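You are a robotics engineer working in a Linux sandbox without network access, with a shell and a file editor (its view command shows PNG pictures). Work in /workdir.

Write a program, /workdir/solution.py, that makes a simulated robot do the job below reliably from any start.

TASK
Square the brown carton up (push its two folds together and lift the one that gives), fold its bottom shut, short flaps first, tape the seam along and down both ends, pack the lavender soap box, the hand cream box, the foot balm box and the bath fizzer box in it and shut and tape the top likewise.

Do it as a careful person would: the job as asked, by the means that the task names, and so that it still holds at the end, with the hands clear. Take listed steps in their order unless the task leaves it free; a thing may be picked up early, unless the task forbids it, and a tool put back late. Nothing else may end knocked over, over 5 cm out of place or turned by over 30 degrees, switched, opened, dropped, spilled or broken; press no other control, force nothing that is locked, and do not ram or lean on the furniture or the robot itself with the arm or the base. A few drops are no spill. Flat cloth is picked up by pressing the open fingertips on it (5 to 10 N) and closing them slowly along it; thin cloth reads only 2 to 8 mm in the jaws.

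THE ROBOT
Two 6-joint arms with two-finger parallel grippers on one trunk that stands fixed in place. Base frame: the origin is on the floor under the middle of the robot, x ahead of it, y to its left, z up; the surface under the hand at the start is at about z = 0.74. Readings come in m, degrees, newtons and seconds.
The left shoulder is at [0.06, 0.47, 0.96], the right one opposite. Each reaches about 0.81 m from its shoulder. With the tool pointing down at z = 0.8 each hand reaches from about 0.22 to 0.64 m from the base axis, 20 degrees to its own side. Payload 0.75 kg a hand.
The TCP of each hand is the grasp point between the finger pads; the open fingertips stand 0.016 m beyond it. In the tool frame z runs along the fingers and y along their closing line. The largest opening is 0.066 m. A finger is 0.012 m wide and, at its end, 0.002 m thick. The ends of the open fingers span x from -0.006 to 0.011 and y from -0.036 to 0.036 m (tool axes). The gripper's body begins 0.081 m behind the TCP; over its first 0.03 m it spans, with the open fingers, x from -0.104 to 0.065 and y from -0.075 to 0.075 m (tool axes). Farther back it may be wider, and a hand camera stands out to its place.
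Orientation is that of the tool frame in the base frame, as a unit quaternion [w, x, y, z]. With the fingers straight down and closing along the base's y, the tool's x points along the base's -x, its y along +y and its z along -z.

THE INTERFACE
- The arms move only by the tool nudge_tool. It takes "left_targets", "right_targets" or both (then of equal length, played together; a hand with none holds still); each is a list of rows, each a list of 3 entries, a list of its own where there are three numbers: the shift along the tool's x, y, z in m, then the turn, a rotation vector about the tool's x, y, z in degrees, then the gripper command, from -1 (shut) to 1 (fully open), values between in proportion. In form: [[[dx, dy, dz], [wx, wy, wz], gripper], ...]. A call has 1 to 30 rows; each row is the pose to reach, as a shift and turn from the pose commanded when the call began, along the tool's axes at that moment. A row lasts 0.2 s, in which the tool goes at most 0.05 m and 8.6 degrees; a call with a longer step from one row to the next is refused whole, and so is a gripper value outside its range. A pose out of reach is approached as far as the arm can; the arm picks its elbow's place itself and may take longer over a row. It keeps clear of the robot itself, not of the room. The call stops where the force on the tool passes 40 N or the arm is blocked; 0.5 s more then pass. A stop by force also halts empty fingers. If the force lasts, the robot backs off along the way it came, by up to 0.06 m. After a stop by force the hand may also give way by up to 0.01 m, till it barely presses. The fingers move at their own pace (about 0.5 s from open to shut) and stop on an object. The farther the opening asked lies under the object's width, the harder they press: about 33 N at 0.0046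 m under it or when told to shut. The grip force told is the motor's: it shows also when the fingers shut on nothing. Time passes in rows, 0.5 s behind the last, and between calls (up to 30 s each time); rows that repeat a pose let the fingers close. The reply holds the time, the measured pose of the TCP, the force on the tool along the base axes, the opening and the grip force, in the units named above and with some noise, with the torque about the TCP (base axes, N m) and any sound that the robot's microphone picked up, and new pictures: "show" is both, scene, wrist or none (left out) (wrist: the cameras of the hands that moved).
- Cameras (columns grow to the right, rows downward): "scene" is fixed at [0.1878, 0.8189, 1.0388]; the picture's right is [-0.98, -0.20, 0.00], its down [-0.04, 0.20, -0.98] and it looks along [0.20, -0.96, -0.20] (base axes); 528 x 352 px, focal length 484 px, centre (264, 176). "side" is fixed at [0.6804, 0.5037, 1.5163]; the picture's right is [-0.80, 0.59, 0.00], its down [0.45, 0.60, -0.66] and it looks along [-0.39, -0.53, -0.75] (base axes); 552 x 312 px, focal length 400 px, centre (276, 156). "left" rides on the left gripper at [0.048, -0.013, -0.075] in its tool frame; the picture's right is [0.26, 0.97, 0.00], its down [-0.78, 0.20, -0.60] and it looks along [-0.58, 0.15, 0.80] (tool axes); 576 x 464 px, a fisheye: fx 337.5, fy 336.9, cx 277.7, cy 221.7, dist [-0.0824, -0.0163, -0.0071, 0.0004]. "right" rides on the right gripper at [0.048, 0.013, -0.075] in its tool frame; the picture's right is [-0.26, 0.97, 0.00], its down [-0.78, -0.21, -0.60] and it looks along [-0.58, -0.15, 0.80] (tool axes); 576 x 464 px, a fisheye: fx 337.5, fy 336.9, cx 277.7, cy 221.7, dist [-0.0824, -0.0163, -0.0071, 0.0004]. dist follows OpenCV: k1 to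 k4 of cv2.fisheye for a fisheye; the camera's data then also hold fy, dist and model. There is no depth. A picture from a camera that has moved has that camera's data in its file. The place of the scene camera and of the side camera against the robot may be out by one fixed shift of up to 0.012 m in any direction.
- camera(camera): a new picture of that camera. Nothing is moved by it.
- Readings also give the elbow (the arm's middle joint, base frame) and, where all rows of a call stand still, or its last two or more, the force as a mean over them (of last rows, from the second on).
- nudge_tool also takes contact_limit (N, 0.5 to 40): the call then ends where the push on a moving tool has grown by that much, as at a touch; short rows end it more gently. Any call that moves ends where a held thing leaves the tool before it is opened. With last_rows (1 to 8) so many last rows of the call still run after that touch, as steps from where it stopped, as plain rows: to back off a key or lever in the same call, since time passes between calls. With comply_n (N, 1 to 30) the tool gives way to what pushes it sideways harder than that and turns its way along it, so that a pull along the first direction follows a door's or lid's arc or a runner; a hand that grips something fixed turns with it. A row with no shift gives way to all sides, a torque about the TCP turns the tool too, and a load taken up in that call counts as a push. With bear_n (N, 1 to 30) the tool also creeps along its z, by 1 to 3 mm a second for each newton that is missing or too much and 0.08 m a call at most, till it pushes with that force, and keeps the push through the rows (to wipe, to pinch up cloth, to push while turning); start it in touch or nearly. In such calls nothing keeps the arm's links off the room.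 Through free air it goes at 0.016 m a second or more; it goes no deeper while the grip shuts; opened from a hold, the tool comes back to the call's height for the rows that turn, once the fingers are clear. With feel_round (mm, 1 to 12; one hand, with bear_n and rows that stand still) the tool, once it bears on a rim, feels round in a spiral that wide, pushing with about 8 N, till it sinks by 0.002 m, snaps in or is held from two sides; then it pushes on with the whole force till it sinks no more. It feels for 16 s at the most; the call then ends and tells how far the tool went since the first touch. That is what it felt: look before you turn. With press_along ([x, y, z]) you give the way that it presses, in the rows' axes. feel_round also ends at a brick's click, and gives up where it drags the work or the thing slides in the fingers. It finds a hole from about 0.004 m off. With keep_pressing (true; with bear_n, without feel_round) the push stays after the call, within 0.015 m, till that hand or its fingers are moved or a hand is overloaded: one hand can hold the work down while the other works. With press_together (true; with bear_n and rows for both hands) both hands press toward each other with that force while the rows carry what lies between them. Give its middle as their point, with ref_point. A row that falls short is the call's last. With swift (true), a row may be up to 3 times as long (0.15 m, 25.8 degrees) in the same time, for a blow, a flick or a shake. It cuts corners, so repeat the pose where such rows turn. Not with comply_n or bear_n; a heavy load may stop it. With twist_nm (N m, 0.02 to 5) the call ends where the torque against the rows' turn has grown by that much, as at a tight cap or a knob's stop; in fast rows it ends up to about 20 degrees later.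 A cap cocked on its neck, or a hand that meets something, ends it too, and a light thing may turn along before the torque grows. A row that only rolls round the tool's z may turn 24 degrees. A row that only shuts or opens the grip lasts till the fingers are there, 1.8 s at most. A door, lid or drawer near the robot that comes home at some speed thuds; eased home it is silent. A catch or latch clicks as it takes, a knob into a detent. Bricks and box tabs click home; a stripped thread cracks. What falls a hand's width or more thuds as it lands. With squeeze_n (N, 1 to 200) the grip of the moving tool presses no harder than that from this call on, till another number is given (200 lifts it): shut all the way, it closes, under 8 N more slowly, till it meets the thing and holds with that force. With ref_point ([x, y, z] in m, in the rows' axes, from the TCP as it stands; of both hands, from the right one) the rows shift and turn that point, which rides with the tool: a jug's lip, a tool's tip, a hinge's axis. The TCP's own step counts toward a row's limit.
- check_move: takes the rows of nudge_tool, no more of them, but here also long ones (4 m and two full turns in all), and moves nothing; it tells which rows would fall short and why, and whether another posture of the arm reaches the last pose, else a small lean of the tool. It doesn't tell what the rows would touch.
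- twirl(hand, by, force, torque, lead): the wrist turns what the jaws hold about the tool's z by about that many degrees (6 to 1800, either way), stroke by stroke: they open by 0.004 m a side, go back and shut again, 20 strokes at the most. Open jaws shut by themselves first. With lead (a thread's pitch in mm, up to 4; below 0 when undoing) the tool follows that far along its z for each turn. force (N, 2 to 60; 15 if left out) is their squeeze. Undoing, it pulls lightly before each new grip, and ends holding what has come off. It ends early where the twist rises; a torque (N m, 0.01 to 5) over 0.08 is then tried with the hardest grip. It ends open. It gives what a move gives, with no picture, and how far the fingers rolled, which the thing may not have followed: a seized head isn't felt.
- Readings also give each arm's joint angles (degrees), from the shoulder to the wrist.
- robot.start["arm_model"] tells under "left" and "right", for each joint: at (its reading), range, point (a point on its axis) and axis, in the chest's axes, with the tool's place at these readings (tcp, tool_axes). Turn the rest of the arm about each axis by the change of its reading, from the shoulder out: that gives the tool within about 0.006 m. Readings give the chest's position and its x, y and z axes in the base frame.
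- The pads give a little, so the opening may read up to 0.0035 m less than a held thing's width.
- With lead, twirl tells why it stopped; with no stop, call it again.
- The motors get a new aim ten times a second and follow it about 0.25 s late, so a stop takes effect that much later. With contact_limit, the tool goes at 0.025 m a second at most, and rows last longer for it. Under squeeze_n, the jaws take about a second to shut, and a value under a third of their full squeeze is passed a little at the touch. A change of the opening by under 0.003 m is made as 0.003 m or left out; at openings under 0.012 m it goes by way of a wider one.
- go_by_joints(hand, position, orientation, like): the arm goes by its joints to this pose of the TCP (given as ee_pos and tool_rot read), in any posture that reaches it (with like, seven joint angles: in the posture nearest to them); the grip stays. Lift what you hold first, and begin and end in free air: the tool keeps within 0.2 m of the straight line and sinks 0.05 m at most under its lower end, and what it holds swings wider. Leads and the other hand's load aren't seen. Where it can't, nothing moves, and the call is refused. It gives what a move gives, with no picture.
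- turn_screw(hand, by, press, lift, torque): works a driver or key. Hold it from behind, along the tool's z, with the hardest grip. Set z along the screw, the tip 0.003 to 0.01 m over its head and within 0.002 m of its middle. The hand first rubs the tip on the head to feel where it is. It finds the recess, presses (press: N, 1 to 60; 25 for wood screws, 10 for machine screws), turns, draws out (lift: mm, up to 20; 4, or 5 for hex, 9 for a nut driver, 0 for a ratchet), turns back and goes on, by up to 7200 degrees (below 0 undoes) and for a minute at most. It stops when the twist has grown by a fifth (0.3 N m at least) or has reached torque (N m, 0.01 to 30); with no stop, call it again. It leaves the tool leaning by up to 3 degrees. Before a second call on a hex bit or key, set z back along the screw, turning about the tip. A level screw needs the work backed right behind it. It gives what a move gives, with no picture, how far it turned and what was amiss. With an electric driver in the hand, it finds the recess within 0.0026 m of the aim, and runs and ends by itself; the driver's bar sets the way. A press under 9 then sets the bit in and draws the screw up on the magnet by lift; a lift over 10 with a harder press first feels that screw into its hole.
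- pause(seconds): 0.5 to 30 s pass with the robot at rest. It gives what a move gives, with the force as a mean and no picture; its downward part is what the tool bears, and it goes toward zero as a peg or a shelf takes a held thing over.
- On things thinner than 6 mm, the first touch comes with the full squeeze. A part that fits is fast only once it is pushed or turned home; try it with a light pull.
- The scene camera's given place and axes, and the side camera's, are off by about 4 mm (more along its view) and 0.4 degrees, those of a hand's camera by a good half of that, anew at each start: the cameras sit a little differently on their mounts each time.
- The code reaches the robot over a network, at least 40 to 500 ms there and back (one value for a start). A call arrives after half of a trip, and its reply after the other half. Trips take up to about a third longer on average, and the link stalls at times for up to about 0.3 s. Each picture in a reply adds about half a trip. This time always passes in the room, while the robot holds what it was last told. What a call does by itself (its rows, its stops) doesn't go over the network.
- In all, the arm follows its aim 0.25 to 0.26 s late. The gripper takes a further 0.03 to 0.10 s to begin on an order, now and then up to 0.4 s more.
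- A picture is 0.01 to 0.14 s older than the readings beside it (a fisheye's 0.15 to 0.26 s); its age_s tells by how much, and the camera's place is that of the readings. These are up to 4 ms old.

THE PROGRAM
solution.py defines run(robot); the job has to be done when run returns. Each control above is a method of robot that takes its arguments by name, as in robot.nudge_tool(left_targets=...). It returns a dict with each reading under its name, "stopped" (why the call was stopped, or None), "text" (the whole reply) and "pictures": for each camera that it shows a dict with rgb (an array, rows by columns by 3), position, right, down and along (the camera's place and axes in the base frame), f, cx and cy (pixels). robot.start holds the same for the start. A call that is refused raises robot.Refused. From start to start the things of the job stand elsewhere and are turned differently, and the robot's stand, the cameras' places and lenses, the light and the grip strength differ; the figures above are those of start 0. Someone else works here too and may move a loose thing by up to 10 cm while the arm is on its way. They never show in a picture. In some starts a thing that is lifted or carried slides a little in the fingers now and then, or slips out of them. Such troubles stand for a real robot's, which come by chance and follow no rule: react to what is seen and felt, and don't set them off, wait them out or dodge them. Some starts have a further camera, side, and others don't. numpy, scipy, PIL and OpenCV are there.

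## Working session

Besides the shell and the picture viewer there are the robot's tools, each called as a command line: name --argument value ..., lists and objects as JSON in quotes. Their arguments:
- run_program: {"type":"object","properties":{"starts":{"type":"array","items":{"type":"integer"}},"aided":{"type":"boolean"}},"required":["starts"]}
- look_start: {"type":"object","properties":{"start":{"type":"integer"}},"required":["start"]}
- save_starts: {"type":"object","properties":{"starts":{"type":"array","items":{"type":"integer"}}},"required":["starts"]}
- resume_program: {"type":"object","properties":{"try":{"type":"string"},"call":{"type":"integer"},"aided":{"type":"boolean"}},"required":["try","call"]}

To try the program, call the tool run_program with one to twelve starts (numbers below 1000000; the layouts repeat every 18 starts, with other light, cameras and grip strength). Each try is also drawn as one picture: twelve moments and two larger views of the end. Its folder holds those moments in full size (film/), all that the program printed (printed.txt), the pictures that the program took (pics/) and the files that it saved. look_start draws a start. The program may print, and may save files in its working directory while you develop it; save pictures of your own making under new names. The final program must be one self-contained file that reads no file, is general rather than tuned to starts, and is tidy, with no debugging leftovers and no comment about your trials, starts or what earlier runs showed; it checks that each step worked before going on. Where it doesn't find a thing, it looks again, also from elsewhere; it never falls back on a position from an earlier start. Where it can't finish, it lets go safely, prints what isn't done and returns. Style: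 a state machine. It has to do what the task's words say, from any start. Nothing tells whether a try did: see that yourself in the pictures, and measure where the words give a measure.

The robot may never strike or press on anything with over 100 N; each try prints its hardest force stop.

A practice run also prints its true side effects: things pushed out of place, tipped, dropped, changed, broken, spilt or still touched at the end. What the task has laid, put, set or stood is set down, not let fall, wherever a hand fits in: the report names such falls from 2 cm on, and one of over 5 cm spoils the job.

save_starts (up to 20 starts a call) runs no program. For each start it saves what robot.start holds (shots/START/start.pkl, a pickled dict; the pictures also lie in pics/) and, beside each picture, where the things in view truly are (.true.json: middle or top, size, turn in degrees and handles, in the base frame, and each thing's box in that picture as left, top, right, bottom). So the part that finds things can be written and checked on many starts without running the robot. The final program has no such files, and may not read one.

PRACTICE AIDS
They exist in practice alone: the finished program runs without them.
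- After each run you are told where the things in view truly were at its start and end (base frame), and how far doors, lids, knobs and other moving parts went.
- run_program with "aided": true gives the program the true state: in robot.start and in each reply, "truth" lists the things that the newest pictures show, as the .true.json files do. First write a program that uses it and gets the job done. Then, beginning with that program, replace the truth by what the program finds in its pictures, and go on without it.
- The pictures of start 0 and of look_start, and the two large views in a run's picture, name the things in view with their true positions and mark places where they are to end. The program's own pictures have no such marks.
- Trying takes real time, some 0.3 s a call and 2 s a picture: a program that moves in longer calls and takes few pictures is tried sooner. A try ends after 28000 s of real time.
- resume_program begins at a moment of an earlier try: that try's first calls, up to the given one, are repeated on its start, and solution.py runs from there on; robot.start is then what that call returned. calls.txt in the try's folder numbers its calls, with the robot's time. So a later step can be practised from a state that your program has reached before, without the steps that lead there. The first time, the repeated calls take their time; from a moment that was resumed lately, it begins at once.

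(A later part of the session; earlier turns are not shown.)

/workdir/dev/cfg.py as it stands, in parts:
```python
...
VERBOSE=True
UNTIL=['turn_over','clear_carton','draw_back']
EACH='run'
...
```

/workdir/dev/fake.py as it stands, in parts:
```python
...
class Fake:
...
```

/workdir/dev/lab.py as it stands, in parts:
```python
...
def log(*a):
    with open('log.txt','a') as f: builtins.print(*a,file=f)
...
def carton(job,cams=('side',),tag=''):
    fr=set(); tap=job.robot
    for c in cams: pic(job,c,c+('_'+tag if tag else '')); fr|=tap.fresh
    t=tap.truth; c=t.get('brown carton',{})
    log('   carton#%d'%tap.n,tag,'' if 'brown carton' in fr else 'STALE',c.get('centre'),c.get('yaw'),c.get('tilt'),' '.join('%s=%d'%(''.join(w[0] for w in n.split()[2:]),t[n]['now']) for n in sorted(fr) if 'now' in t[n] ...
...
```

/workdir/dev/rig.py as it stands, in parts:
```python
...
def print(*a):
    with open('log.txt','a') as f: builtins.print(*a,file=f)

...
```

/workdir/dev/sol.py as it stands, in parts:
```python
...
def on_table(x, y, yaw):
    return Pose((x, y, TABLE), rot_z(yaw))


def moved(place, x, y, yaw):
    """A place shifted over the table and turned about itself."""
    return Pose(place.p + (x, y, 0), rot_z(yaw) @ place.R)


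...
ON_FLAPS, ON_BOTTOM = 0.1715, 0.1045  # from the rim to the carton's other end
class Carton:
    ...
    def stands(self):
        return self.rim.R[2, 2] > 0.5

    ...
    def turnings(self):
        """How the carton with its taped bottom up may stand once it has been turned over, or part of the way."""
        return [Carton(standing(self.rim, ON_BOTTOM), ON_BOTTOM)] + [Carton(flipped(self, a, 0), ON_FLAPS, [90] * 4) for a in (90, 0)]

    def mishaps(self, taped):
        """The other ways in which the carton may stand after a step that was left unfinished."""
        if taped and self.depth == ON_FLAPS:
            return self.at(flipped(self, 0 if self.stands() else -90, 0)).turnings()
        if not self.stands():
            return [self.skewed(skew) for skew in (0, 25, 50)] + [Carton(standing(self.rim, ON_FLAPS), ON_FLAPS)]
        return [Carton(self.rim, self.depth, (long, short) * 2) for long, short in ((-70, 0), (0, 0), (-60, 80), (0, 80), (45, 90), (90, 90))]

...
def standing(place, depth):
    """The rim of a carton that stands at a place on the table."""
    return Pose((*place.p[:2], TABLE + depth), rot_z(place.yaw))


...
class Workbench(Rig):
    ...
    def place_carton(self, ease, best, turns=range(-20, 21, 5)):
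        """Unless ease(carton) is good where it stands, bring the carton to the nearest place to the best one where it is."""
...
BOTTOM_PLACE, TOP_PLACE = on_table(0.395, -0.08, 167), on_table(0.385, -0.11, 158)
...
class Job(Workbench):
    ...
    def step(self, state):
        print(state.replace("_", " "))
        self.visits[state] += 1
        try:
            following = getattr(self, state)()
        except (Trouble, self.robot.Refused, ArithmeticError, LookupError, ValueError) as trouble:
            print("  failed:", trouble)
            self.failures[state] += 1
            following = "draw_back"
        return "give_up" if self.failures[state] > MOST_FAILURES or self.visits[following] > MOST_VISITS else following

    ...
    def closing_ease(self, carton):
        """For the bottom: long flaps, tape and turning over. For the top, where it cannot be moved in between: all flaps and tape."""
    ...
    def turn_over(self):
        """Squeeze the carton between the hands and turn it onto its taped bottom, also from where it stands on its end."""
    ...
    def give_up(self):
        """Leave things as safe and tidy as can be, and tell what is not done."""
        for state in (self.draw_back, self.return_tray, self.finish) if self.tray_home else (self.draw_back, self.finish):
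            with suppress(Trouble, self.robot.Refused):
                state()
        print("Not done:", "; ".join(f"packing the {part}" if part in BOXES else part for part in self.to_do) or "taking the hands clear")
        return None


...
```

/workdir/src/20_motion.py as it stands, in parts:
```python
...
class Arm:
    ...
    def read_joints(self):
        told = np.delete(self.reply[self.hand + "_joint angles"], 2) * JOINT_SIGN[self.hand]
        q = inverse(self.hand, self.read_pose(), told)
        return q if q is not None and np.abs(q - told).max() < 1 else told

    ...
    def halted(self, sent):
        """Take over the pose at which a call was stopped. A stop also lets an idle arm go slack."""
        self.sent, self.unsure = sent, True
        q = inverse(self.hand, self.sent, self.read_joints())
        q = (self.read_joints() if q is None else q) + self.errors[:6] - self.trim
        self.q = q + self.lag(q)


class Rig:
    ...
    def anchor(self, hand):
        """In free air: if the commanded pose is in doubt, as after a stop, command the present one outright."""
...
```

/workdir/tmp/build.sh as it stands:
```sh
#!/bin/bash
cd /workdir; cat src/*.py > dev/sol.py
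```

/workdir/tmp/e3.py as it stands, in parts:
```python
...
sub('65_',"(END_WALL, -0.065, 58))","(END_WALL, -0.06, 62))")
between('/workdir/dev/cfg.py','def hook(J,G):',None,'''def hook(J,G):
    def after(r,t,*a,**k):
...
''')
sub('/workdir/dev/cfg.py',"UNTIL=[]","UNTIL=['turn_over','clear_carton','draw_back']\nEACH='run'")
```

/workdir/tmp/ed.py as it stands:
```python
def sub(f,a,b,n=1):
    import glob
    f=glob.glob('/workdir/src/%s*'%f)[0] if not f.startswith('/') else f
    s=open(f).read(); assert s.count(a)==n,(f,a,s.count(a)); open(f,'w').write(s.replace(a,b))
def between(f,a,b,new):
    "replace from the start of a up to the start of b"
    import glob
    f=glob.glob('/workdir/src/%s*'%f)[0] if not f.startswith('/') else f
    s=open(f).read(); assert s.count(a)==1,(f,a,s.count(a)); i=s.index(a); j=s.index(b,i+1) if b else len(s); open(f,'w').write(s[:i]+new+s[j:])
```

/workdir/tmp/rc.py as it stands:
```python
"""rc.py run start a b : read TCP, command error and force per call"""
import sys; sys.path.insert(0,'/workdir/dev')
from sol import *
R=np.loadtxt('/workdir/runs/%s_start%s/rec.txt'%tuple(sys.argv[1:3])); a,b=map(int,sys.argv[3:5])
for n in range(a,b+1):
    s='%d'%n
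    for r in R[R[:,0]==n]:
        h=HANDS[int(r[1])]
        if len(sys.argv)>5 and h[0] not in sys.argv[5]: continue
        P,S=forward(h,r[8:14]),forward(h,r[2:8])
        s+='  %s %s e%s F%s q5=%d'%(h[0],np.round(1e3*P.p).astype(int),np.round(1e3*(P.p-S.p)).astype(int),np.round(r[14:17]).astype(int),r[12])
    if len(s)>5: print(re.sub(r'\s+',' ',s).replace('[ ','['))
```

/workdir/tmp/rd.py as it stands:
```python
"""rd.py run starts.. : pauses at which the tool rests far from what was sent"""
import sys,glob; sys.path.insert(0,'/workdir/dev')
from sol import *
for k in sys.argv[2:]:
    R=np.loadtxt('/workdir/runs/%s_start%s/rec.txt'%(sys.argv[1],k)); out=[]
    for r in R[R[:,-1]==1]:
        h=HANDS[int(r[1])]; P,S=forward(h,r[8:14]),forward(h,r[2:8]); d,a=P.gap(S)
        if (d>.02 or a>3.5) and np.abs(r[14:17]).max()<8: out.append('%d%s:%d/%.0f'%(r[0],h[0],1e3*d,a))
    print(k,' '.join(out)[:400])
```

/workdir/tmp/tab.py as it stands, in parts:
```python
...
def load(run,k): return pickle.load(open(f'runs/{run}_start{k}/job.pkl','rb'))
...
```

```bash
cd /workdir/tmp && cat > p1.py <<'E'
from ed import *
sub('80','except (Trouble, self.robot.Refused, ArithmeticError, LookupError, ValueError) as trouble:','except Exception as trouble:')
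sub('80','with suppress(Trouble, self.robot.Refused):','with suppress(Exception):')
sub('/workdir/dev/cfg.py',"UNTIL=['turn_over','clear_carton','draw_back']","UNTIL=[]")
E
python3 p1.py; cd ..; bash tmp/build.sh; sed -n 1,18p dev/lab.py; sed -n 34,60p dev/lab.py
```

```text
"""dev harness: call counting, truth log, snapshots for resume_program"""
import pickle, builtins, os, time
import numpy as np
import sol
from sol import *
from PIL import Image
np.set_printoptions(precision=3,suppress=True,linewidth=170)
def log(*a):
    with open('log.txt','a') as f: builtins.print(*a,file=f)
class Tap:
    def __init__(s,robot):
        s._r=robot; s.start=robot.start; s.Refused=robot.Refused; s.n=0; s.truth={}; s.fresh=set(); s.last=robot.start; s.verbose=True
        s.take(robot.start)
    def take(s,r):
        if r.get('pictures') and 'truth' in r:
            s.truth.update({t['name']:t for t in r['truth']}); s.fresh={t['name'] for t in r['truth']}
        if 'right_ee_pos' in r: s.last=r
    def __getattr__(s,name):
            return r
        return g
def key(r): return '/workdir/snaps/%.1f_%s.pkl'%(r['time'],'_'.join('%.3f'%x for x in list(r['right_ee_pos'])+list(r['left_ee_pos'])))
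def nearest(r):
    import glob
    me=np.r_[r['time']*.002,r['right_ee_pos'],r['left_ee_pos']]
    def d(f):
        v=np.array([float(x) for x in os.path.basename(f)[:-4].split('_')]); v[0]*=.002
        return round(np.abs(v-me).max()/.0015),-os.path.getmtime(f)
    f=min(glob.glob('/workdir/snaps/*.pkl'),key=d); assert d(f)[0]<3,(f,d(f)); return f
def snap(job,label):
    tap=job.robot; job.wait(0.5); job.robot=None
    for a in job.arms.values(): a.reply={k:v for k,v in a.reply.items() if k not in('pictures','truth')}
    pickle.dump((job,label,tap.n,tap.truth),open(key(tap.last),'wb')); job.robot=tap
    log('SNAP',label,'call',tap.n,'t',tap.last['time'])
def begin(robot):
    tap=Tap(robot); sol.print=lambda *a:log('>>',*a)
    if robot.start.get('time',0)>0:
        job,label,tap.n,tr=pickle.load(open(nearest(robot.start),'rb')); tap.truth={**tr,**tap.truth}; job.robot=tap
        for a in job.arms.values(): a.reply=robot.start
        for k,v in dict(heard='',gun_home=None,failures=Counter(),to_do=[SQUARING]*(label in('survey','calibrate','take_stock','clear_tray','align_flat','sight_flat','open_flat','straighten','stand_up'))+[BOTTOM]*(job.carton is None or job.carton.depth==ON_FLAPS and label!='turn_over')+list(job.boxes or [])+[TOP,TIDYING]).items(): job.__dict__.setdefault(k,v)
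        for a in job.arms.values(): a.__dict__.setdefault('source',(job.gun_home or job.gun)@GUN_GRASP if job.gun else None)
        for a in job.arms.values(): a.__dict__.setdefault('unsure',False)
        if label=='pack': label='pick_box'
        if job.gun_home is None: job.gun_home=job.gun
        log('resumed',label,tap.n); tap.job=job; return job,label
    tap.job=Job(tap); return tap.job,None
```

```bash
cd /workdir && python3 - <<'E'
s=open('dev/lab.py').read()
s=s.replace("sol.print=lambda *a:log('>>',*a)","sol.print=say")
s=s.replace("class Tap:","""def say(*a):
    import sys,traceback
    log('>>',*a); e=sys.exc_info()[1]
    if e is not None and not isinstance(e,Trouble): log('BUG',traceback.format_exc())
class Tap:""")
open('dev/lab.py','w').write(s)
E
cat dev/dry.py | head -60
```

```text
"""planning dry run on pickled layouts: python3 dev/dry.py run k"""
import sys,time,os; sys.dont_write_bytecode=True; sys.path.insert(0,'/workdir/dev')
import sol
from sol import *
import fake,pickle,lab
np.set_printoptions(precision=3,suppress=True,linewidth=170)
SOFT=('fingers','long flaps do','not square','come down')
def expect_(c,m):
    if not c and not any(w in m for w in SOFT): raise Trouble(m)
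sol.expect=expect_; sol.measure_hold=lambda *a:GUN_HOLD
class Dry(Job):
    def look(s,hand): s.wait(); return None
    def inspect(s,hand,points,count=1):
        v=Job.inspect(s,hand,points,count)
        if len(v)<count: print('    FEW VIEWS',hand,len(v))
        return v
    def step(s,state):
        s.visits[state]+=1; return getattr(s,state)()
    def find_carton(s,*a,**k):
        for h in HANDS: s.inspect(h,s.carton.points())
    def check_carton(s,*h): pass
    def find_tray(s,v): pass
    def sight(s,hand,name,count): s.park(hand); return count
    def learn(s): pass
    def find_boxes(s,v,n):
        if not s.boxes: Job.find_boxes(s,v,n)
    def carry_carton(s,goal):
        a=s.carton.rim; r=Job.carry_carton(s,goal); print('    carry',a.p,round(a.yaw),'->',s.carton.rim.p,round(s.carton.rim.yaw),'goal',goal.p,round(goal.yaw)); return r
    def pinch(s,h,f,rims,b=0):
        r=Job.pinch(s,h,f,rims,b)
        if r: print('    pinched to',rims[-1].p,round(rims[-1].yaw))
        return r
    def slide(s,way,grips,*a):
        r=Job.slide(s,way,grips,*a); print('    slide',list(grips),way[0].p,round(way[0].yaw),'->',way[-1].p,round(way[-1].yaw),r); return r
    def tape_end(s): s.stroke=None; s.rise('right',height=.1); return 'return_gun'
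if __name__=='__main__':
  for k in sys.argv[2:]:
    j,t=pickle.load(open(f'/workdir/runs/{sys.argv[1]}_start{k}/job.pkl','rb')); f=fake.Fake('start1')
    f.cmd={h:a.sent for h,a in j.arms.items()}; f.q={h:a.read_joints() for h,a in j.arms.items()}
    s=Dry(f); s.__dict__.update({n:v for n,v in j.__dict__.items() if n not in('robot','things')})
    for a in s.arms.values(): a.holds=None; a.source=None; a.unsure=False
    Arm.has_grip=lambda a:True
    state='take_stock'; print('=== layout',k); f0,m0=sol.fit_gun,sol.match_top
    try:
      while state:
        t0=time.process_time(); r0=f.r['time']; sol.print=lambda *a:None; was=state; state=s.step(state)
        if was=='take_stock': sol.fit_gun=lambda v,g:(g,1); sol.match_top=lambda v,b,n,*a:(n,1); print('  gun',s.gun.p,round(s.gun.yaw),'table',s.table.outline[:,0].min(0),s.table.outline[:,0].max(0))
        extra=''
        if was=='sight_flat': extra=s.squaring_ease(s.flat)
        if was=='fold_long_flaps': extra=s.closing_ease(s.carton)
        print('  %s cpu %.0f robot %.0f'%(was,time.process_time()-t0,f.r['time']-r0),extra)
        if s.visits[was]>6: raise Trouble('loop')
    except Trouble as e: print('  TROUBLE in',state,e)
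    s.robot=None; pickle.dump((s,state),open(f'/tmp/dry{k}.pkl','wb')); sol.fit_gun,sol.match_top=f0,m0
```

```bash
cd /workdir && cat > tmp/sq.py <<'E'
import sys; sys.path.insert(0,'/workdir/dev')
from dry import *
s,_=pickle.load(open('/tmp/dry1.pkl','rb')); f=fake.Fake('start1'); s.robot=f
f.cmd={h:a.sent for h,a in s.arms.items()}; f.q={h:a.read_joints() for h,a in s.arms.items()}
s.tray=on_table(.42,.34,90)
for depth,best in ((ON_FLAPS,BOTTOM_PLACE),(ON_BOTTOM,TOP_PLACE)):
  for d in ((.04,0,0),(-.07,.02,15),(0,-.06,-20),(.06,.05,25)):
    s.carton=Carton(standing(moved(best,*d),depth),depth,(50,90,50,90))
    try: s.place_carton(s.closing_ease,best); print(depth,d,'ok %.2f'%s.closing_ease(s.carton))
    except Trouble as e: print(depth,d,e)
for d in ((0,0,0),(.03,-.02,15),(-.04,.02,-15)):
    c=Carton(standing(moved(BOTTOM_PLACE,*d),ON_FLAPS),ON_FLAPS,[90]*4); s.carton=c.turnings()[1]
    print(s.carton.stands(),s.carton.rim.p,[np.round(m.rim.p,3) for m in s.carton.mishaps(True)])
    try: print(s.turn_over())
    except Trouble as e: print(d,e)
E
python3 tmp/sq.py 2>&1 | tail -30
```

```text
    carry [ 0.435 -0.08   0.911] 167 -> [ 0.395 -0.08   0.911] 167 goal [ 0.395 -0.08   0.911] 167
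0.1715 (0.04, 0, 0) ok 1.00
    carry [ 0.325 -0.06   0.911] -178 -> [ 0.395 -0.08   0.911] 167 goal [ 0.395 -0.08   0.911] 167
0.1715 (-0.07, 0.02, 15) ok 1.00
    carry [ 0.395 -0.14   0.911] 147 -> [ 0.395 -0.14   0.911] 147 goal [ 0.395 -0.08   0.911] 167
0.1715 (0, -0.06, -20) the carton could not be brought to its place
    carry [ 0.455 -0.03   0.911] -168 -> [ 0.395 -0.08   0.911] 167 goal [ 0.395 -0.08   0.911] 167
0.1715 (0.06, 0.05, 25) ok 1.00
    carry [ 0.425 -0.11   0.845] 158 -> [ 0.417 -0.11   0.845] 157 goal [ 0.385 -0.11   0.845] 153
    carry [ 0.417 -0.11   0.845] 157 -> [ 0.401 -0.11   0.845] 155 goal [ 0.385 -0.11   0.845] 153
0.1045 (0.04, 0, 0) ok 0.46
    carry [ 0.315 -0.09   0.845] 173 -> [ 0.33  -0.094  0.845] 169 goal [ 0.385 -0.11   0.845] 153
    carry [ 0.33  -0.094  0.845] 169 -> [ 0.33  -0.094  0.845] 169 goal [ 0.385 -0.11   0.845] 153
0.1045 (-0.07, 0.02, 15) the carton could not be brought to its place
    carry [ 0.385 -0.17   0.845] 138 -> [ 0.385 -0.17   0.845] 138 goal [ 0.385 -0.11   0.845] 153
0.1045 (0, -0.06, -20) the carton could not be brought to its place
    carry [ 0.445 -0.06   0.845] -177 -> [ 0.445 -0.06   0.845] -177 goal [ 0.385 -0.11   0.845] 153
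0.1045 (0.06, 0.05, 25) the carton could not be brought to its place
False [ 0.436 -0.09   0.844] [array([ 0.395, -0.08 ,  0.844]), array([ 0.436, -0.09 ,  0.844]), array([ 0.395, -0.08 ,  0.912])]
spread_flaps
False [ 0.467 -0.099  0.844] [array([ 0.425, -0.1  ,  0.844]), array([ 0.467, -0.099,  0.844]), array([ 0.425, -0.1  ,  0.912])]
spread_flaps
False [ 0.393 -0.08   0.844] [array([ 0.355, -0.06 ,  0.844]), array([ 0.393, -0.08 ,  0.844]), array([ 0.355, -0.06 ,  0.912])]
spread_flaps
```

run_program --starts '[12,13,14,15,16,17,18,22,23,24,25,27]' --aided true

```text
start 12: the program ran to its end; ended at 1284 s after 702 calls; force stops 0; side effects: care tray was pushed out of place; picture: runs/083_start12/film.png
truly, at the start (base frame, m): brown carton middle [0.438, -0.116, 0.742], turned -71.0 degrees; lavender soap box middle [0.349, 0.136, 0.759], turned 19.0 degrees; brown carton inside top [0.396, -0.13, 0.813], turned -71.0 degrees; hand cream box middle [0.327, 0.218, 0.761], turned 19.0 degrees; foot balm box middle [0.481, 0.176, 0.758], turned 19.0 degrees; bath fizzer box middle [0.461, 0.259, 0.769], turned 19.0 degrees; grey gift tray middle [0.4, 0.196, 0.746], turned 19.0 degrees; brown carton left bottom flap middle [0.351, -0.114, 0.748], turned to 0.0 degrees (shut 90.0, open 0.0); brown carton front bottom flap middle [0.357, -0.144, 0.742], turned to 0.0 degrees (shut 90.0, open 0.0); brown carton left wall middle [0.429, -0.087, 0.748], turned to 2.0 degrees (shut 90.0, open 0.0); brown carton back bottom flap middle [0.402, -0.276, 0.751], turned to 0.0 degrees (shut 90.0, open 0.0); brown carton left top flap middle [0.507, -0.06, 0.748], turned to 0.0 degrees (shut 90.0, open 0.0); brown carton back wall middle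 [0.484, -0.248, 0.751], turned to 178.0 degrees (shut 90.0, open 0.0); brown carton right bottom flap middle [0.416, -0.303, 0.744], turned to -0.0 degrees (shut 90.0, open 0.0); brown carton front top flap middle [0.52, -0.088, 0.742], turned to 0.0 degrees (shut 90.0, open 0.0); brown carton back top flap middle [0.566, -0.22, 0.751], turned to 0.0 degrees (shut 90.0, open 0.0)
truly, at the end (base frame, m): brown carton middle [0.29, -0.077, 0.792], turned 178.0 degrees; lavender soap box middle [0.348, -0.03, 0.762], turned 89.0 degrees; hand cream box middle [0.292, 0.035, 0.764], turned -2.0 degrees; foot balm box middle [0.557, 0.234, 0.758], turned 19.0 degrees; bath fizzer box middle [0.538, 0.317, 0.769], turned 19.0 degrees; grey gift tray middle [0.477, 0.254, 0.746], turned 19.0 degrees; red pajama shorts middle [0.739, 0.16, 0.773], its own corners (two of the hem, then the upper outer ends) [[0.693, 0.171, 0.741], [0.702, 0.041, 0.741], [0.806, 0.042, 0.746], [0.832, 0.19, 0.742]], the middle of its top edge [0.759, 0.085, 0.741], 18% lying open; globe bulb middle [0.514, 0.278, 0.604], turned -90.0 degrees; brown carton left top flap middle [0.391, -0.009, 0.875], turned to -0.0 degrees (shut 90.0, open 0.0); brown carton back top flap middle [0.29, 0.102, 0.85], turned to -79.2 degrees (shut 90.0, open 0.0); brown carton left wall middle [0.391, -0.009, 0.792], turned to 87.3 degrees (shut 90.0, open 0.0); brown carton back wall middle [0.289, 0.067, 0.792], turned to 92.7 degrees (shut 90.0, open 0.0); brown carton left bottom flap middle [0.355, -0.009, 0.746], turned to 90.1 degrees (shut 90.0, open 0.0); tape gun middle [0.458, -0.574, 0.769], turned -3.0 degrees; lamp parts board middle [0.55, 0.033, 0.57], turned -90.0 degrees; brown carton front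 top flap middle [0.289, -0.112, 0.849], turned to -79.9 degrees (shut 90.0, open 0.0)
truly, parts that move: brown carton left bottom flap turns from 90 (shut) to 0 (open) degrees: 0 at the start, 0 to 154.1 on the way, 90.1 at the end; brown carton front bottom flap turns from 90 (shut) to 0 (open) degrees: 0 at the start, 0 to 90.5 on the way, 90.2 at the end; brown carton left wall turns from 90 (shut) to 0 (open) degrees: 2 at the start, 2 to 135 on the way, 87.3 at the end; brown carton back bottom flap turns from 90 (shut) to 0 (open) degrees: 0 at the start, -7.9 to 90.6 on the way, 90.4 at the end; brown carton left top flap turns from 90 (shut) to 0 (open) degrees: 0 at the start, 0 to 0 on the way, -0 at the end; brown carton back wall turns from 90 (shut) to 0 (open) degrees: 178 at the start, 45 to 178 on the way, 92.7 at the end; brown carton right bottom flap turns from 90 (shut) to 0 (open) degrees: -0 at the start, -0 to 166.5 on the way, 96 at the end; brown carton front top flap turns from 90 (shut) to 0 (open) degrees: 0 at the start, -153.6 to 8.5 on the way, -79.9 at the end

start 13: the program ran to its end; ended at 1449 s after 890 calls; force stops 1, the hardest at 52 N; side effects: care tray was pushed out of place; picture: runs/083_start13/film.png
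truly, at the start (base frame, m): brown carton middle [0.417, -0.182, 0.742], turned -105.0 degrees; lavender soap box middle [0.458, 0.134, 0.759], turned 140.0 degrees; brown carton inside top [0.374, -0.17, 0.813], turned -105.0 degrees; hand cream box middle [0.399, 0.072, 0.761], turned 140.0 degrees; foot balm box middle [0.355, 0.226, 0.758], turned 140.0 degrees; bath fizzer box middle [0.294, 0.166, 0.769], turned 140.0 degrees; grey gift tray middle [0.38, 0.146, 0.746], turned 140.0 degrees; brown carton left bottom flap middle [0.345, -0.131, 0.748], turned to 0.0 degrees (shut 90.0, open 0.0); brown carton front bottom flap middle [0.333, -0.16, 0.742], turned to 0.0 degrees (shut 90.0, open 0.0); brown carton back bottom flap middle [0.297, -0.295, 0.751], turned to 0.0 degrees (shut 90.0, open 0.0); brown carton left wall middle [0.425, -0.153, 0.748], turned to 2.0 degrees (shut 90.0, open 0.0); brown carton back wall middle [0.38, -0.317, 0.751], turned to 178.0 degrees (shut 90.0, open 0.0); brown carton left top flap middle [0.504, -0.174, 0.748], turned to 0.0 degrees (shut 90.0, open 0.0); brown carton front top flap middle [0.5, -0.205, 0.742], turned to 0.0 degrees (shut 90.0, open 0.0); brown carton back top flap middle [0.464, -0.34, 0.751], turned to 0.0 degrees (shut 90.0, open 0.0); carton leaflet middle [0.665, -0.189, 0.873], turned -90.0 degrees
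truly, at the end (base frame, m): brown carton middle [0.37, -0.15, 0.861], turned -13.0 degrees; lavender soap box middle [0.463, 0.297, 0.759], turned 140.0 degrees; brown carton inside top [0.386, -0.08, 0.906], turned -13.0 degrees; hand cream box middle [0.405, 0.238, 0.761], turned 141.0 degrees; foot balm box middle [0.36, 0.388, 0.758], turned 140.0 degrees; bath fizzer box middle [0.3, 0.328, 0.769], turned 140.0 degrees; grey gift tray middle [0.385, 0.309, 0.746], turned 140.0 degrees; brown carton front bottom flap middle [0.378, -0.115, 0.912], turned to 90.5 degrees (shut 90.0, open 0.0); tape gun middle [0.532, -0.508, 0.769], turned 5.0 degrees; brown carton left bottom flap middle [0.322, -0.066, 0.905], turned to 94.8 degrees (shut 90.0, open 0.0); brown carton right bottom flap middle [0.452, -0.095, 0.903], turned to 98.1 degrees (shut 90.0, open 0.0); brown carton front top flap middle [0.37, -0.15, 0.775], turned to 0.3 degrees (shut 90.0, open 0.0); brown carton left wall middle [0.288, -0.058, 0.861], turned to 88.8 degrees (shut 90.0, open 0.0); brown carton right wall middle [0.487, -0.103, 0.861], turned to 88.8 degrees (shut 90.0, open 0.0); brown carton back bottom flap middle [0.397, -0.045, 0.912], turned to 90.7 degrees (shut 90.0, open 0.0)
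truly, parts that move: brown carton left bottom flap turns from 90 (shut) to 0 (open) degrees: 0 at the start, 0 to 156.6 on the way, 94.8 at the end; brown carton front bottom flap turns from 90 (shut) to 0 (open) degrees: 0 at the start, -1.3 to 91 on the way, 90.5 at the end; brown carton back bottom flap turns from 90 (shut) to 0 (open) degrees: 0 at the start, 0 to 90.8 on the way, 90.7 at the end; brown carton left wall turns from 90 (shut) to 0 (open) degrees: 2 at the start, 2 to 135 on the way, 88.8 at the end; brown carton back wall turns from 90 (shut) to 0 (open) degrees: 178 at the start, 45 to 178 on the way, 91.2 at the end; brown carton left top flap turns from 90 (shut) to 0 (open) degrees: 0 at the start, 0 to 0.4 on the way, 0.3 at the end; brown carton front top flap turns from 90 (shut) to 0 (open) degrees: 0 at the start, -0.4 to 4.5 on the way, 0.3 at the end; brown carton back top flap turns from 90 (shut) to 0 (open) degrees: 0 at the start, -4 to 1.1 on the way, 0.2 at the end

start 14: the program ran to its end; ended at 1887 s after 629 calls; force stops 0; side effects: none; picture: runs/083_start14/film.png
truly, at the start (base frame, m): brown carton middle [0.365, -0.209, 0.742], turned -107.0 degrees; lavender soap box middle [0.522, 0.079, 0.759], turned 95.0 degrees; brown carton inside top [0.323, -0.196, 0.813], turned -107.0 degrees; hand cream box middle [0.437, 0.078, 0.761], turned 95.0 degrees; foot balm box middle [0.516, 0.217, 0.758], turned 95.0 degrees; bath fizzer box middle [0.431, 0.218, 0.769], turned 95.0 degrees; grey gift tray middle [0.477, 0.144, 0.746], turned 95.0 degrees; brown carton left wall middle [0.374, -0.18, 0.748], turned to 2.0 degrees (shut 90.0, open 0.0); brown carton left bottom flap middle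 [0.295, -0.156, 0.748], turned to 0.0 degrees (shut 90.0, open 0.0); brown carton front bottom flap middle [0.283, -0.184, 0.742], turned to 0.0 degrees (shut 90.0, open 0.0); brown carton left top flap middle [0.453, -0.203, 0.748], turned to 0.0 degrees (shut 90.0, open 0.0); brown carton back wall middle [0.325, -0.343, 0.751], turned to 178.0 degrees (shut 90.0, open 0.0); brown carton front top flap middle [0.448, -0.233, 0.742], turned to 0.0 degrees (shut 90.0, open 0.0); red pajama shorts middle [0.689, 0.11, 0.773], its own corners (two of the hem, then the upper outer ends) [[0.643, 0.121, 0.741], [0.652, -0.009, 0.741], [0.756, -0.008, 0.746], [0.782, 0.14, 0.742]], the middle of its top edge [0.709, 0.035, 0.741], 18% lying open; brown carton back bottom flap middle [0.243, -0.318, 0.751], turned to 0.0 degrees (shut 90.0, open 0.0); brown carton back top flap middle [0.408, -0.368, 0.751], turned to 0.0 degrees (shut 90.0, open 0.0)
truly, at the end (base frame, m): brown carton middle [0.397, -0.184, 0.742], turned -106.0 degrees; lavender soap box middle [0.523, 0.089, 0.759], turned 95.0 degrees; brown carton inside top [0.355, -0.172, 0.813], turned -106.0 degrees; hand cream box middle [0.437, 0.087, 0.761], turned 95.0 degrees; foot balm box middle [0.516, 0.227, 0.758], turned 95.0 degrees; bath fizzer box middle [0.43, 0.227, 0.769], turned 95.0 degrees; brown carton right wall middle [0.349, -0.347, 0.744], turned to 2.0 degrees (shut 90.0, open 0.0); brown carton back wall middle [0.358, -0.318, 0.751], turned to 178.0 degrees (shut 90.0, open 0.0); brown carton right bottom flap middle [0.27, -0.324, 0.744], turned to -0.0 degrees (shut 90.0, open 0.0); brown carton back bottom flap middle [0.275, -0.294, 0.751], turned to 0.0 degrees (shut 90.0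, open 0.0); brown carton right top flap middle [0.429, -0.371, 0.744], turned to -0.0 degrees (shut 90.0, open 0.0); brown carton back top flap middle [0.441, -0.343, 0.751], turned to 0.0 degrees (shut 90.0, open 0.0); tape gun middle [0.355, -0.647, 0.769], turned -5.0 degrees; brown carton front bottom flap middle [0.315, -0.16, 0.742], turned to 0.0 degrees (shut 90.0, open 0.0); brown carton front top flap middle [0.48, -0.209, 0.742], turned to 0.0 degrees (shut 90.0, open 0.0); brown carton left wall middle [0.406, -0.155, 0.748], turned to 2.0 degrees (shut 90.0, open 0.0)
truly, parts that move: brown carton left wall turns from 90 (shut) to 0 (open) degrees: 2 at the start, 2 to 2 on the way, 2 at the end; brown carton left bottom flap turns from 90 (shut) to 0 (open) degrees: 0 at the start, 0 to 0 on the way, 0 at the end; brown carton front bottom flap turns from 90 (shut) to 0 (open) degrees: 0 at the start, 0 to 0 on the way, 0 at the end; brown carton left top flap turns from 90 (shut) to 0 (open) degrees: 0 at the start, 0 to 0 on the way, 0 at the end; brown carton back wall turns from 90 (shut) to 0 (open) degrees: 178 at the start, 178 to 178 on the way, 178 at the end; brown carton front top flap turns from 90 (shut) to 0 (open) degrees: 0 at the start, 0 to 0 on the way, 0 at the end; brown carton back bottom flap turns from 90 (shut) to 0 (open) degrees: 0 at the start, 0 to 0 on the way, 0 at the end; brown carton back top flap turns from 90 (shut) to 0 (open) degrees: 0 at the start, 0 to 0 on the way, 0 at the end

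start 15: the program ran to its end; ended at 1359 s after 683 calls; force stops 0; side effects: none; picture: runs/083_start15/film.png
truly, at the start (base frame, m): brown carton middle [0.405, -0.103, 0.742], turned -85.0 degrees; lavender soap box middle [0.518, 0.241, 0.759], turned 88.0 degrees; brown carton inside top [0.361, -0.107, 0.813], turned -85.0 degrees; hand cream box middle [0.433, 0.25, 0.761], turned 88.0 degrees; foot balm box middle [0.528, 0.378, 0.758], turned 88.0 degrees; bath fizzer box middle [0.444, 0.39, 0.769], turned 88.0 degrees; brown carton left bottom flap middle [0.32, -0.081, 0.748], turned to 0.0 degrees (shut 90.0, open 0.0); brown carton front bottom flap middle [0.319, -0.111, 0.742], turned to 0.0 degrees (shut 90.0, open 0.0); grey gift tray middle [0.481, 0.31, 0.746], turned 88.0 degrees; brown carton left wall middle [0.403, -0.073, 0.748], turned to 2.0 degrees (shut 90.0, open 0.0); brown carton back bottom flap middle [0.332, -0.251, 0.751], turned to 0.0 degrees (shut 90.0, open 0.0); brown carton left top flap middle [0.485, -0.066, 0.748], turned to 0.0 degrees (shut 90.0, open 0.0); brown carton back wall middle [0.418, -0.243, 0.751], turned to 178.0 degrees (shut 90.0, open 0.0); brown carton right bottom flap middle [0.339, -0.28, 0.744], turned to -0.0 degrees (shut 90.0, open 0.0); brown carton front top flap middle [0.491, -0.096, 0.742], turned to 0.0 degrees (shut 90.0, open 0.0); brown carton right wall middle [0.421, -0.273, 0.744], turned to 2.0 degrees (shut 90.0, open 0.0)
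truly, at the end (base frame, m): brown carton middle [0.372, -0.166, 0.792], turned 161.0 degrees; tape gun middle [0.437, -0.441, 0.769], turned -5.0 degrees; grey gift tray middle [0.481, 0.31, 0.746], turned 88.0 degrees; brown carton front top flap middle [0.383, -0.132, 0.843], turned to 90.3 degrees (shut 90.0, open 0.0); brown carton right top flap middle [0.331, -0.074, 0.838], turned to 91.9 degrees (shut 90.0, open 0.0)
truly, parts that move: brown carton left bottom flap turns from 90 (shut) to 0 (open) degrees: 0 at the start, 0 to 158 on the way, 89.9 at the end; brown carton front bottom flap turns from 90 (shut) to 0 (open) degrees: 0 at the start, -1.7 to 90.6 on the way, 90.3 at the end; brown carton left wall turns from 90 (shut) to 0 (open) degrees: 2 at the start, 2 to 132 on the way, 87.8 at the end; brown carton back bottom flap turns from 90 (shut) to 0 (open) degrees: 0 at the start, -6.7 to 90.6 on the way, 90.2 at the end; brown carton left top flap turns from 90 (shut) to 0 (open) degrees: 0 at the start, 0 to 144.6 on the way, 90.4 at the end; brown carton back wall turns from 90 (shut) to 0 (open) degrees: 178 at the start, 48 to 178 on the way, 92.2 at the end; brown carton right bottom flap turns from 90 (shut) to 0 (open) degrees: -0 at the start, -0 to 165.6 on the way, 89.9 at the end; brown carton front top flap turns from 90 (shut) to 0 (open) degrees: 0 at the start, -152.8 to 90.5 on the way, 90.3 at the end

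start 16: the program ran to its end; ended at 1502 s after 808 calls; force stops 0; side effects: none; picture: runs/083_start16/film.png
truly, at the start (base frame, m): brown carton middle [0.377, -0.169, 0.742], turned -87.0 degrees; lavender soap box middle [0.367, 0.251, 0.759], turned -112.0 degrees; brown carton inside top [0.333, -0.171, 0.813], turned -87.0 degrees; hand cream box middle [0.443, 0.213, 0.761], turned -112.0 degrees; foot balm box middle [0.31, 0.125, 0.758], turned -112.0 degrees; bath fizzer box middle [0.385, 0.086, 0.769], turned -112.0 degrees; brown carton left bottom flap middle [0.294, -0.143, 0.748], turned to 0.0 degrees (shut 90.0, open 0.0); brown carton front bottom flap middle [0.291, -0.173, 0.742], turned to 0.0 degrees (shut 90.0, open 0.0); brown carton left wall middle [0.376, -0.139, 0.748], turned to 2.0 degrees (shut 90.0, open 0.0); grey gift tray middle [0.378, 0.173, 0.746], turned -112.0 degrees; brown carton back bottom flap middle [0.298, -0.313, 0.751], turned to 0.0 degrees (shut 90.0, open 0.0); brown carton left top flap middle [0.458, -0.135, 0.748], turned to 0.0 degrees (shut 90.0, open 0.0); brown carton back wall middle [0.384, -0.309, 0.751], turned to 178.0 degrees (shut 90.0, open 0.0); brown carton front top flap middle [0.464, -0.165, 0.742], turned to 0.0 degrees (shut 90.0, open 0.0); brown carton right bottom flap middle [0.303, -0.343, 0.744], turned to -0.0 degrees (shut 90.0, open 0.0); brown carton right wall middle [0.386, -0.339, 0.744], turned to 2.0 degrees (shut 90.0, open 0.0)
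truly, at the end (base frame, m): brown carton middle [0.381, -0.159, 0.861], turned -12.0 degrees; lavender soap box middle [0.367, 0.25, 0.759], turned -113.0 degrees; brown carton inside top [0.396, -0.089, 0.906], turned -12.0 degrees; hand cream box middle [0.443, 0.211, 0.761], turned -113.0 degrees; foot balm box middle [0.308, 0.126, 0.758], turned -113.0 degrees; bath fizzer box middle [0.383, 0.085, 0.769], turned -113.0 degrees; brown carton front bottom flap middle [0.388, -0.125, 0.912], turned to 90.5 degrees (shut 90.0, open 0.0); brown carton left bottom flap middle [0.332, -0.077, 0.905], turned to 95.2 degrees (shut 90.0, open 0.0); grey gift tray middle [0.377, 0.172, 0.746], turned -113.0 degrees; brown carton front top flap middle [0.381, -0.159, 0.775], turned to 0.6 degrees (shut 90.0, open 0.0); brown carton left wall middle [0.298, -0.069, 0.861], turned to 88.4 degrees (shut 90.0, open 0.0); brown carton back bottom flap middle [0.406, -0.054, 0.912], turned to 90.7 degrees (shut 90.0, open 0.0); tape gun middle [0.583, -0.584, 0.769], turned -1.0 degrees
truly, parts that move: brown carton left bottom flap turns from 90 (shut) to 0 (open) degrees: 0 at the start, 0 to 158.9 on the way, 95.2 at the end; brown carton front bottom flap turns from 90 (shut) to 0 (open) degrees: 0 at the start, -1.5 to 90.7 on the way, 90.5 at the end; brown carton left wall turns from 90 (shut) to 0 (open) degrees: 2 at the start, 2 to 135 on the way, 88.4 at the end; brown carton back bottom flap turns from 90 (shut) to 0 (open) degrees: 0 at the start, -8.6 to 90.7 on the way, 90.7 at the end; brown carton left top flap turns from 90 (shut) to 0 (open) degrees: 0 at the start, 0 to 0 on the way, 0 at the end; brown carton back wall turns from 90 (shut) to 0 (open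) degrees: 178 at the start, 45 to 178 on the way, 91.6 at the end; brown carton front top flap turns from 90 (shut) to 0 (open) degrees: 0 at the start, 0 to 6.6 on the way, 0.6 at the end; brown carton right bottom flap turns from 90 (shut) to 0 (open) degrees: -0 at the start, -0 to 163.6 on the way, 97.9 at the end

start 17: the program ran to its end; ended at 1555 s after 962 calls; force stops 1, the hardest at 40 N; side effects: care tray was pushed out of place; picture: runs/083_start17/film.png
truly, at the start (base frame, m): brown carton middle [0.427, -0.169, 0.742], turned -118.0 degrees; lavender soap box middle [0.462, 0.116, 0.759], turned 159.0 degrees; brown carton inside top [0.388, -0.148, 0.813], turned -118.0 degrees; hand cream box middle [0.426, 0.039, 0.761], turned 159.0 degrees; foot balm box middle [0.336, 0.171, 0.758], turned 159.0 degrees; bath fizzer box middle [0.297, 0.095, 0.769], turned 159.0 degrees; grey gift tray middle [0.384, 0.104, 0.746], turned 159.0 degrees; brown carton back bottom flap middle [0.285, -0.251, 0.751], turned to 0.0 degrees (shut 90.0, open 0.0); brown carton back wall middle [0.361, -0.292, 0.751], turned to 178.0 degrees (shut 90.0, open 0.0); brown carton right bottom flap middle [0.274, -0.279, 0.744], turned to -0.0 degrees (shut 90.0, open 0.0); brown carton right wall middle [0.346, -0.318, 0.744], turned to 2.0 degrees (shut 90.0, open 0.0); brown carton front bottom flap middle [0.351, -0.128, 0.742], turned to 0.0 degrees (shut 90.0, open 0.0); brown carton left bottom flap middle [0.369, -0.103, 0.748], turned to 0.0 degrees (shut 90.0, open 0.0); brown carton left wall middle [0.442, -0.142, 0.748], turned to 2.0 degrees (shut 90.0, open 0.0); brown carton back top flap middle [0.437, -0.333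, 0.751], turned to 0.0 degrees (shut 90.0, open 0.0); brown carton right top flap middle [0.419, -0.357, 0.744], turned to -0.0 degrees (shut 90.0, open 0.0)
truly, at the end (base frame, m): brown carton middle [0.39, -0.162, 0.861], turned -8.0 degrees; lavender soap box middle [0.478, 0.3, 0.759], turned 158.0 degrees; brown carton inside top [0.4, -0.091, 0.906], turned -8.0 degrees; hand cream box middle [0.44, 0.224, 0.761], turned 157.0 degrees; foot balm box middle [0.352, 0.356, 0.758], turned 158.0 degrees; bath fizzer box middle [0.313, 0.28, 0.769], turned 158.0 degrees; tape gun middle [0.453, -0.517, 0.769], turned 13.0 degrees; grey gift tray middle [0.4, 0.288, 0.746], turned 158.0 degrees; brown carton front bottom flap middle [0.395, -0.127, 0.912], turned to 90.4 degrees (shut 90.0, open 0.0); brown carton left bottom flap middle [0.337, -0.083, 0.906], turned to 93.3 degrees (shut 90.0, open 0.0); brown carton front top flap middle [0.39, -0.161, 0.775], turned to 1.0 degrees (shut 90.0, open 0.0); brown carton right bottom flap middle [0.469, -0.1, 0.903], turned to 98.1 degrees (shut 90.0, open 0.0); brown carton left wall middle [0.302, -0.077, 0.861], turned to 88.2 degrees (shut 90.0, open 0.0); brown carton back bottom flap middle [0.41, -0.056, 0.912], turned to 90.6 degrees (shut 90.0, open 0.0)
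truly, parts that move: brown carton back bottom flap turns from 90 (shut) to 0 (open) degrees: 0 at the start, -7.2 to 90.7 on the way, 90.6 at the end; brown carton back wall turns from 90 (shut) to 0 (open) degrees: 178 at the start, 45 to 178 on the way, 91.8 at the end; brown carton right bottom flap turns from 90 (shut) to 0 (open) degrees: -0 at the start, -0 to 165.1 on the way, 98.1 at the end; brown carton right wall turns from 90 (shut) to 0 (open) degrees: 2 at the start, 2 to 135 on the way, 88.2 at the end; brown carton front bottom flap turns from 90 (shut) to 0 (open) degrees: 0 at the start, 0 to 90.7 on the way, 90.4 at the end; brown carton left bottom flap turns from 90 (shut) to 0 (open) degrees: 0 at the start, 0 to 155.4 on the way, 93.3 at the end; brown carton left wall turns from 90 (shut) to 0 (open) degrees: 2 at the start, 2 to 135 on the way, 88.2 at the end; brown carton back top flap turns from 90 (shut) to 0 (open) degrees: 0 at the start, -4.2 to 1.6 on the way, 0.3 at the end

start 18: the program ran to its end; ended at 980 s after 542 calls; force stops 0; side effects: none; picture: runs/083_start18/film.png
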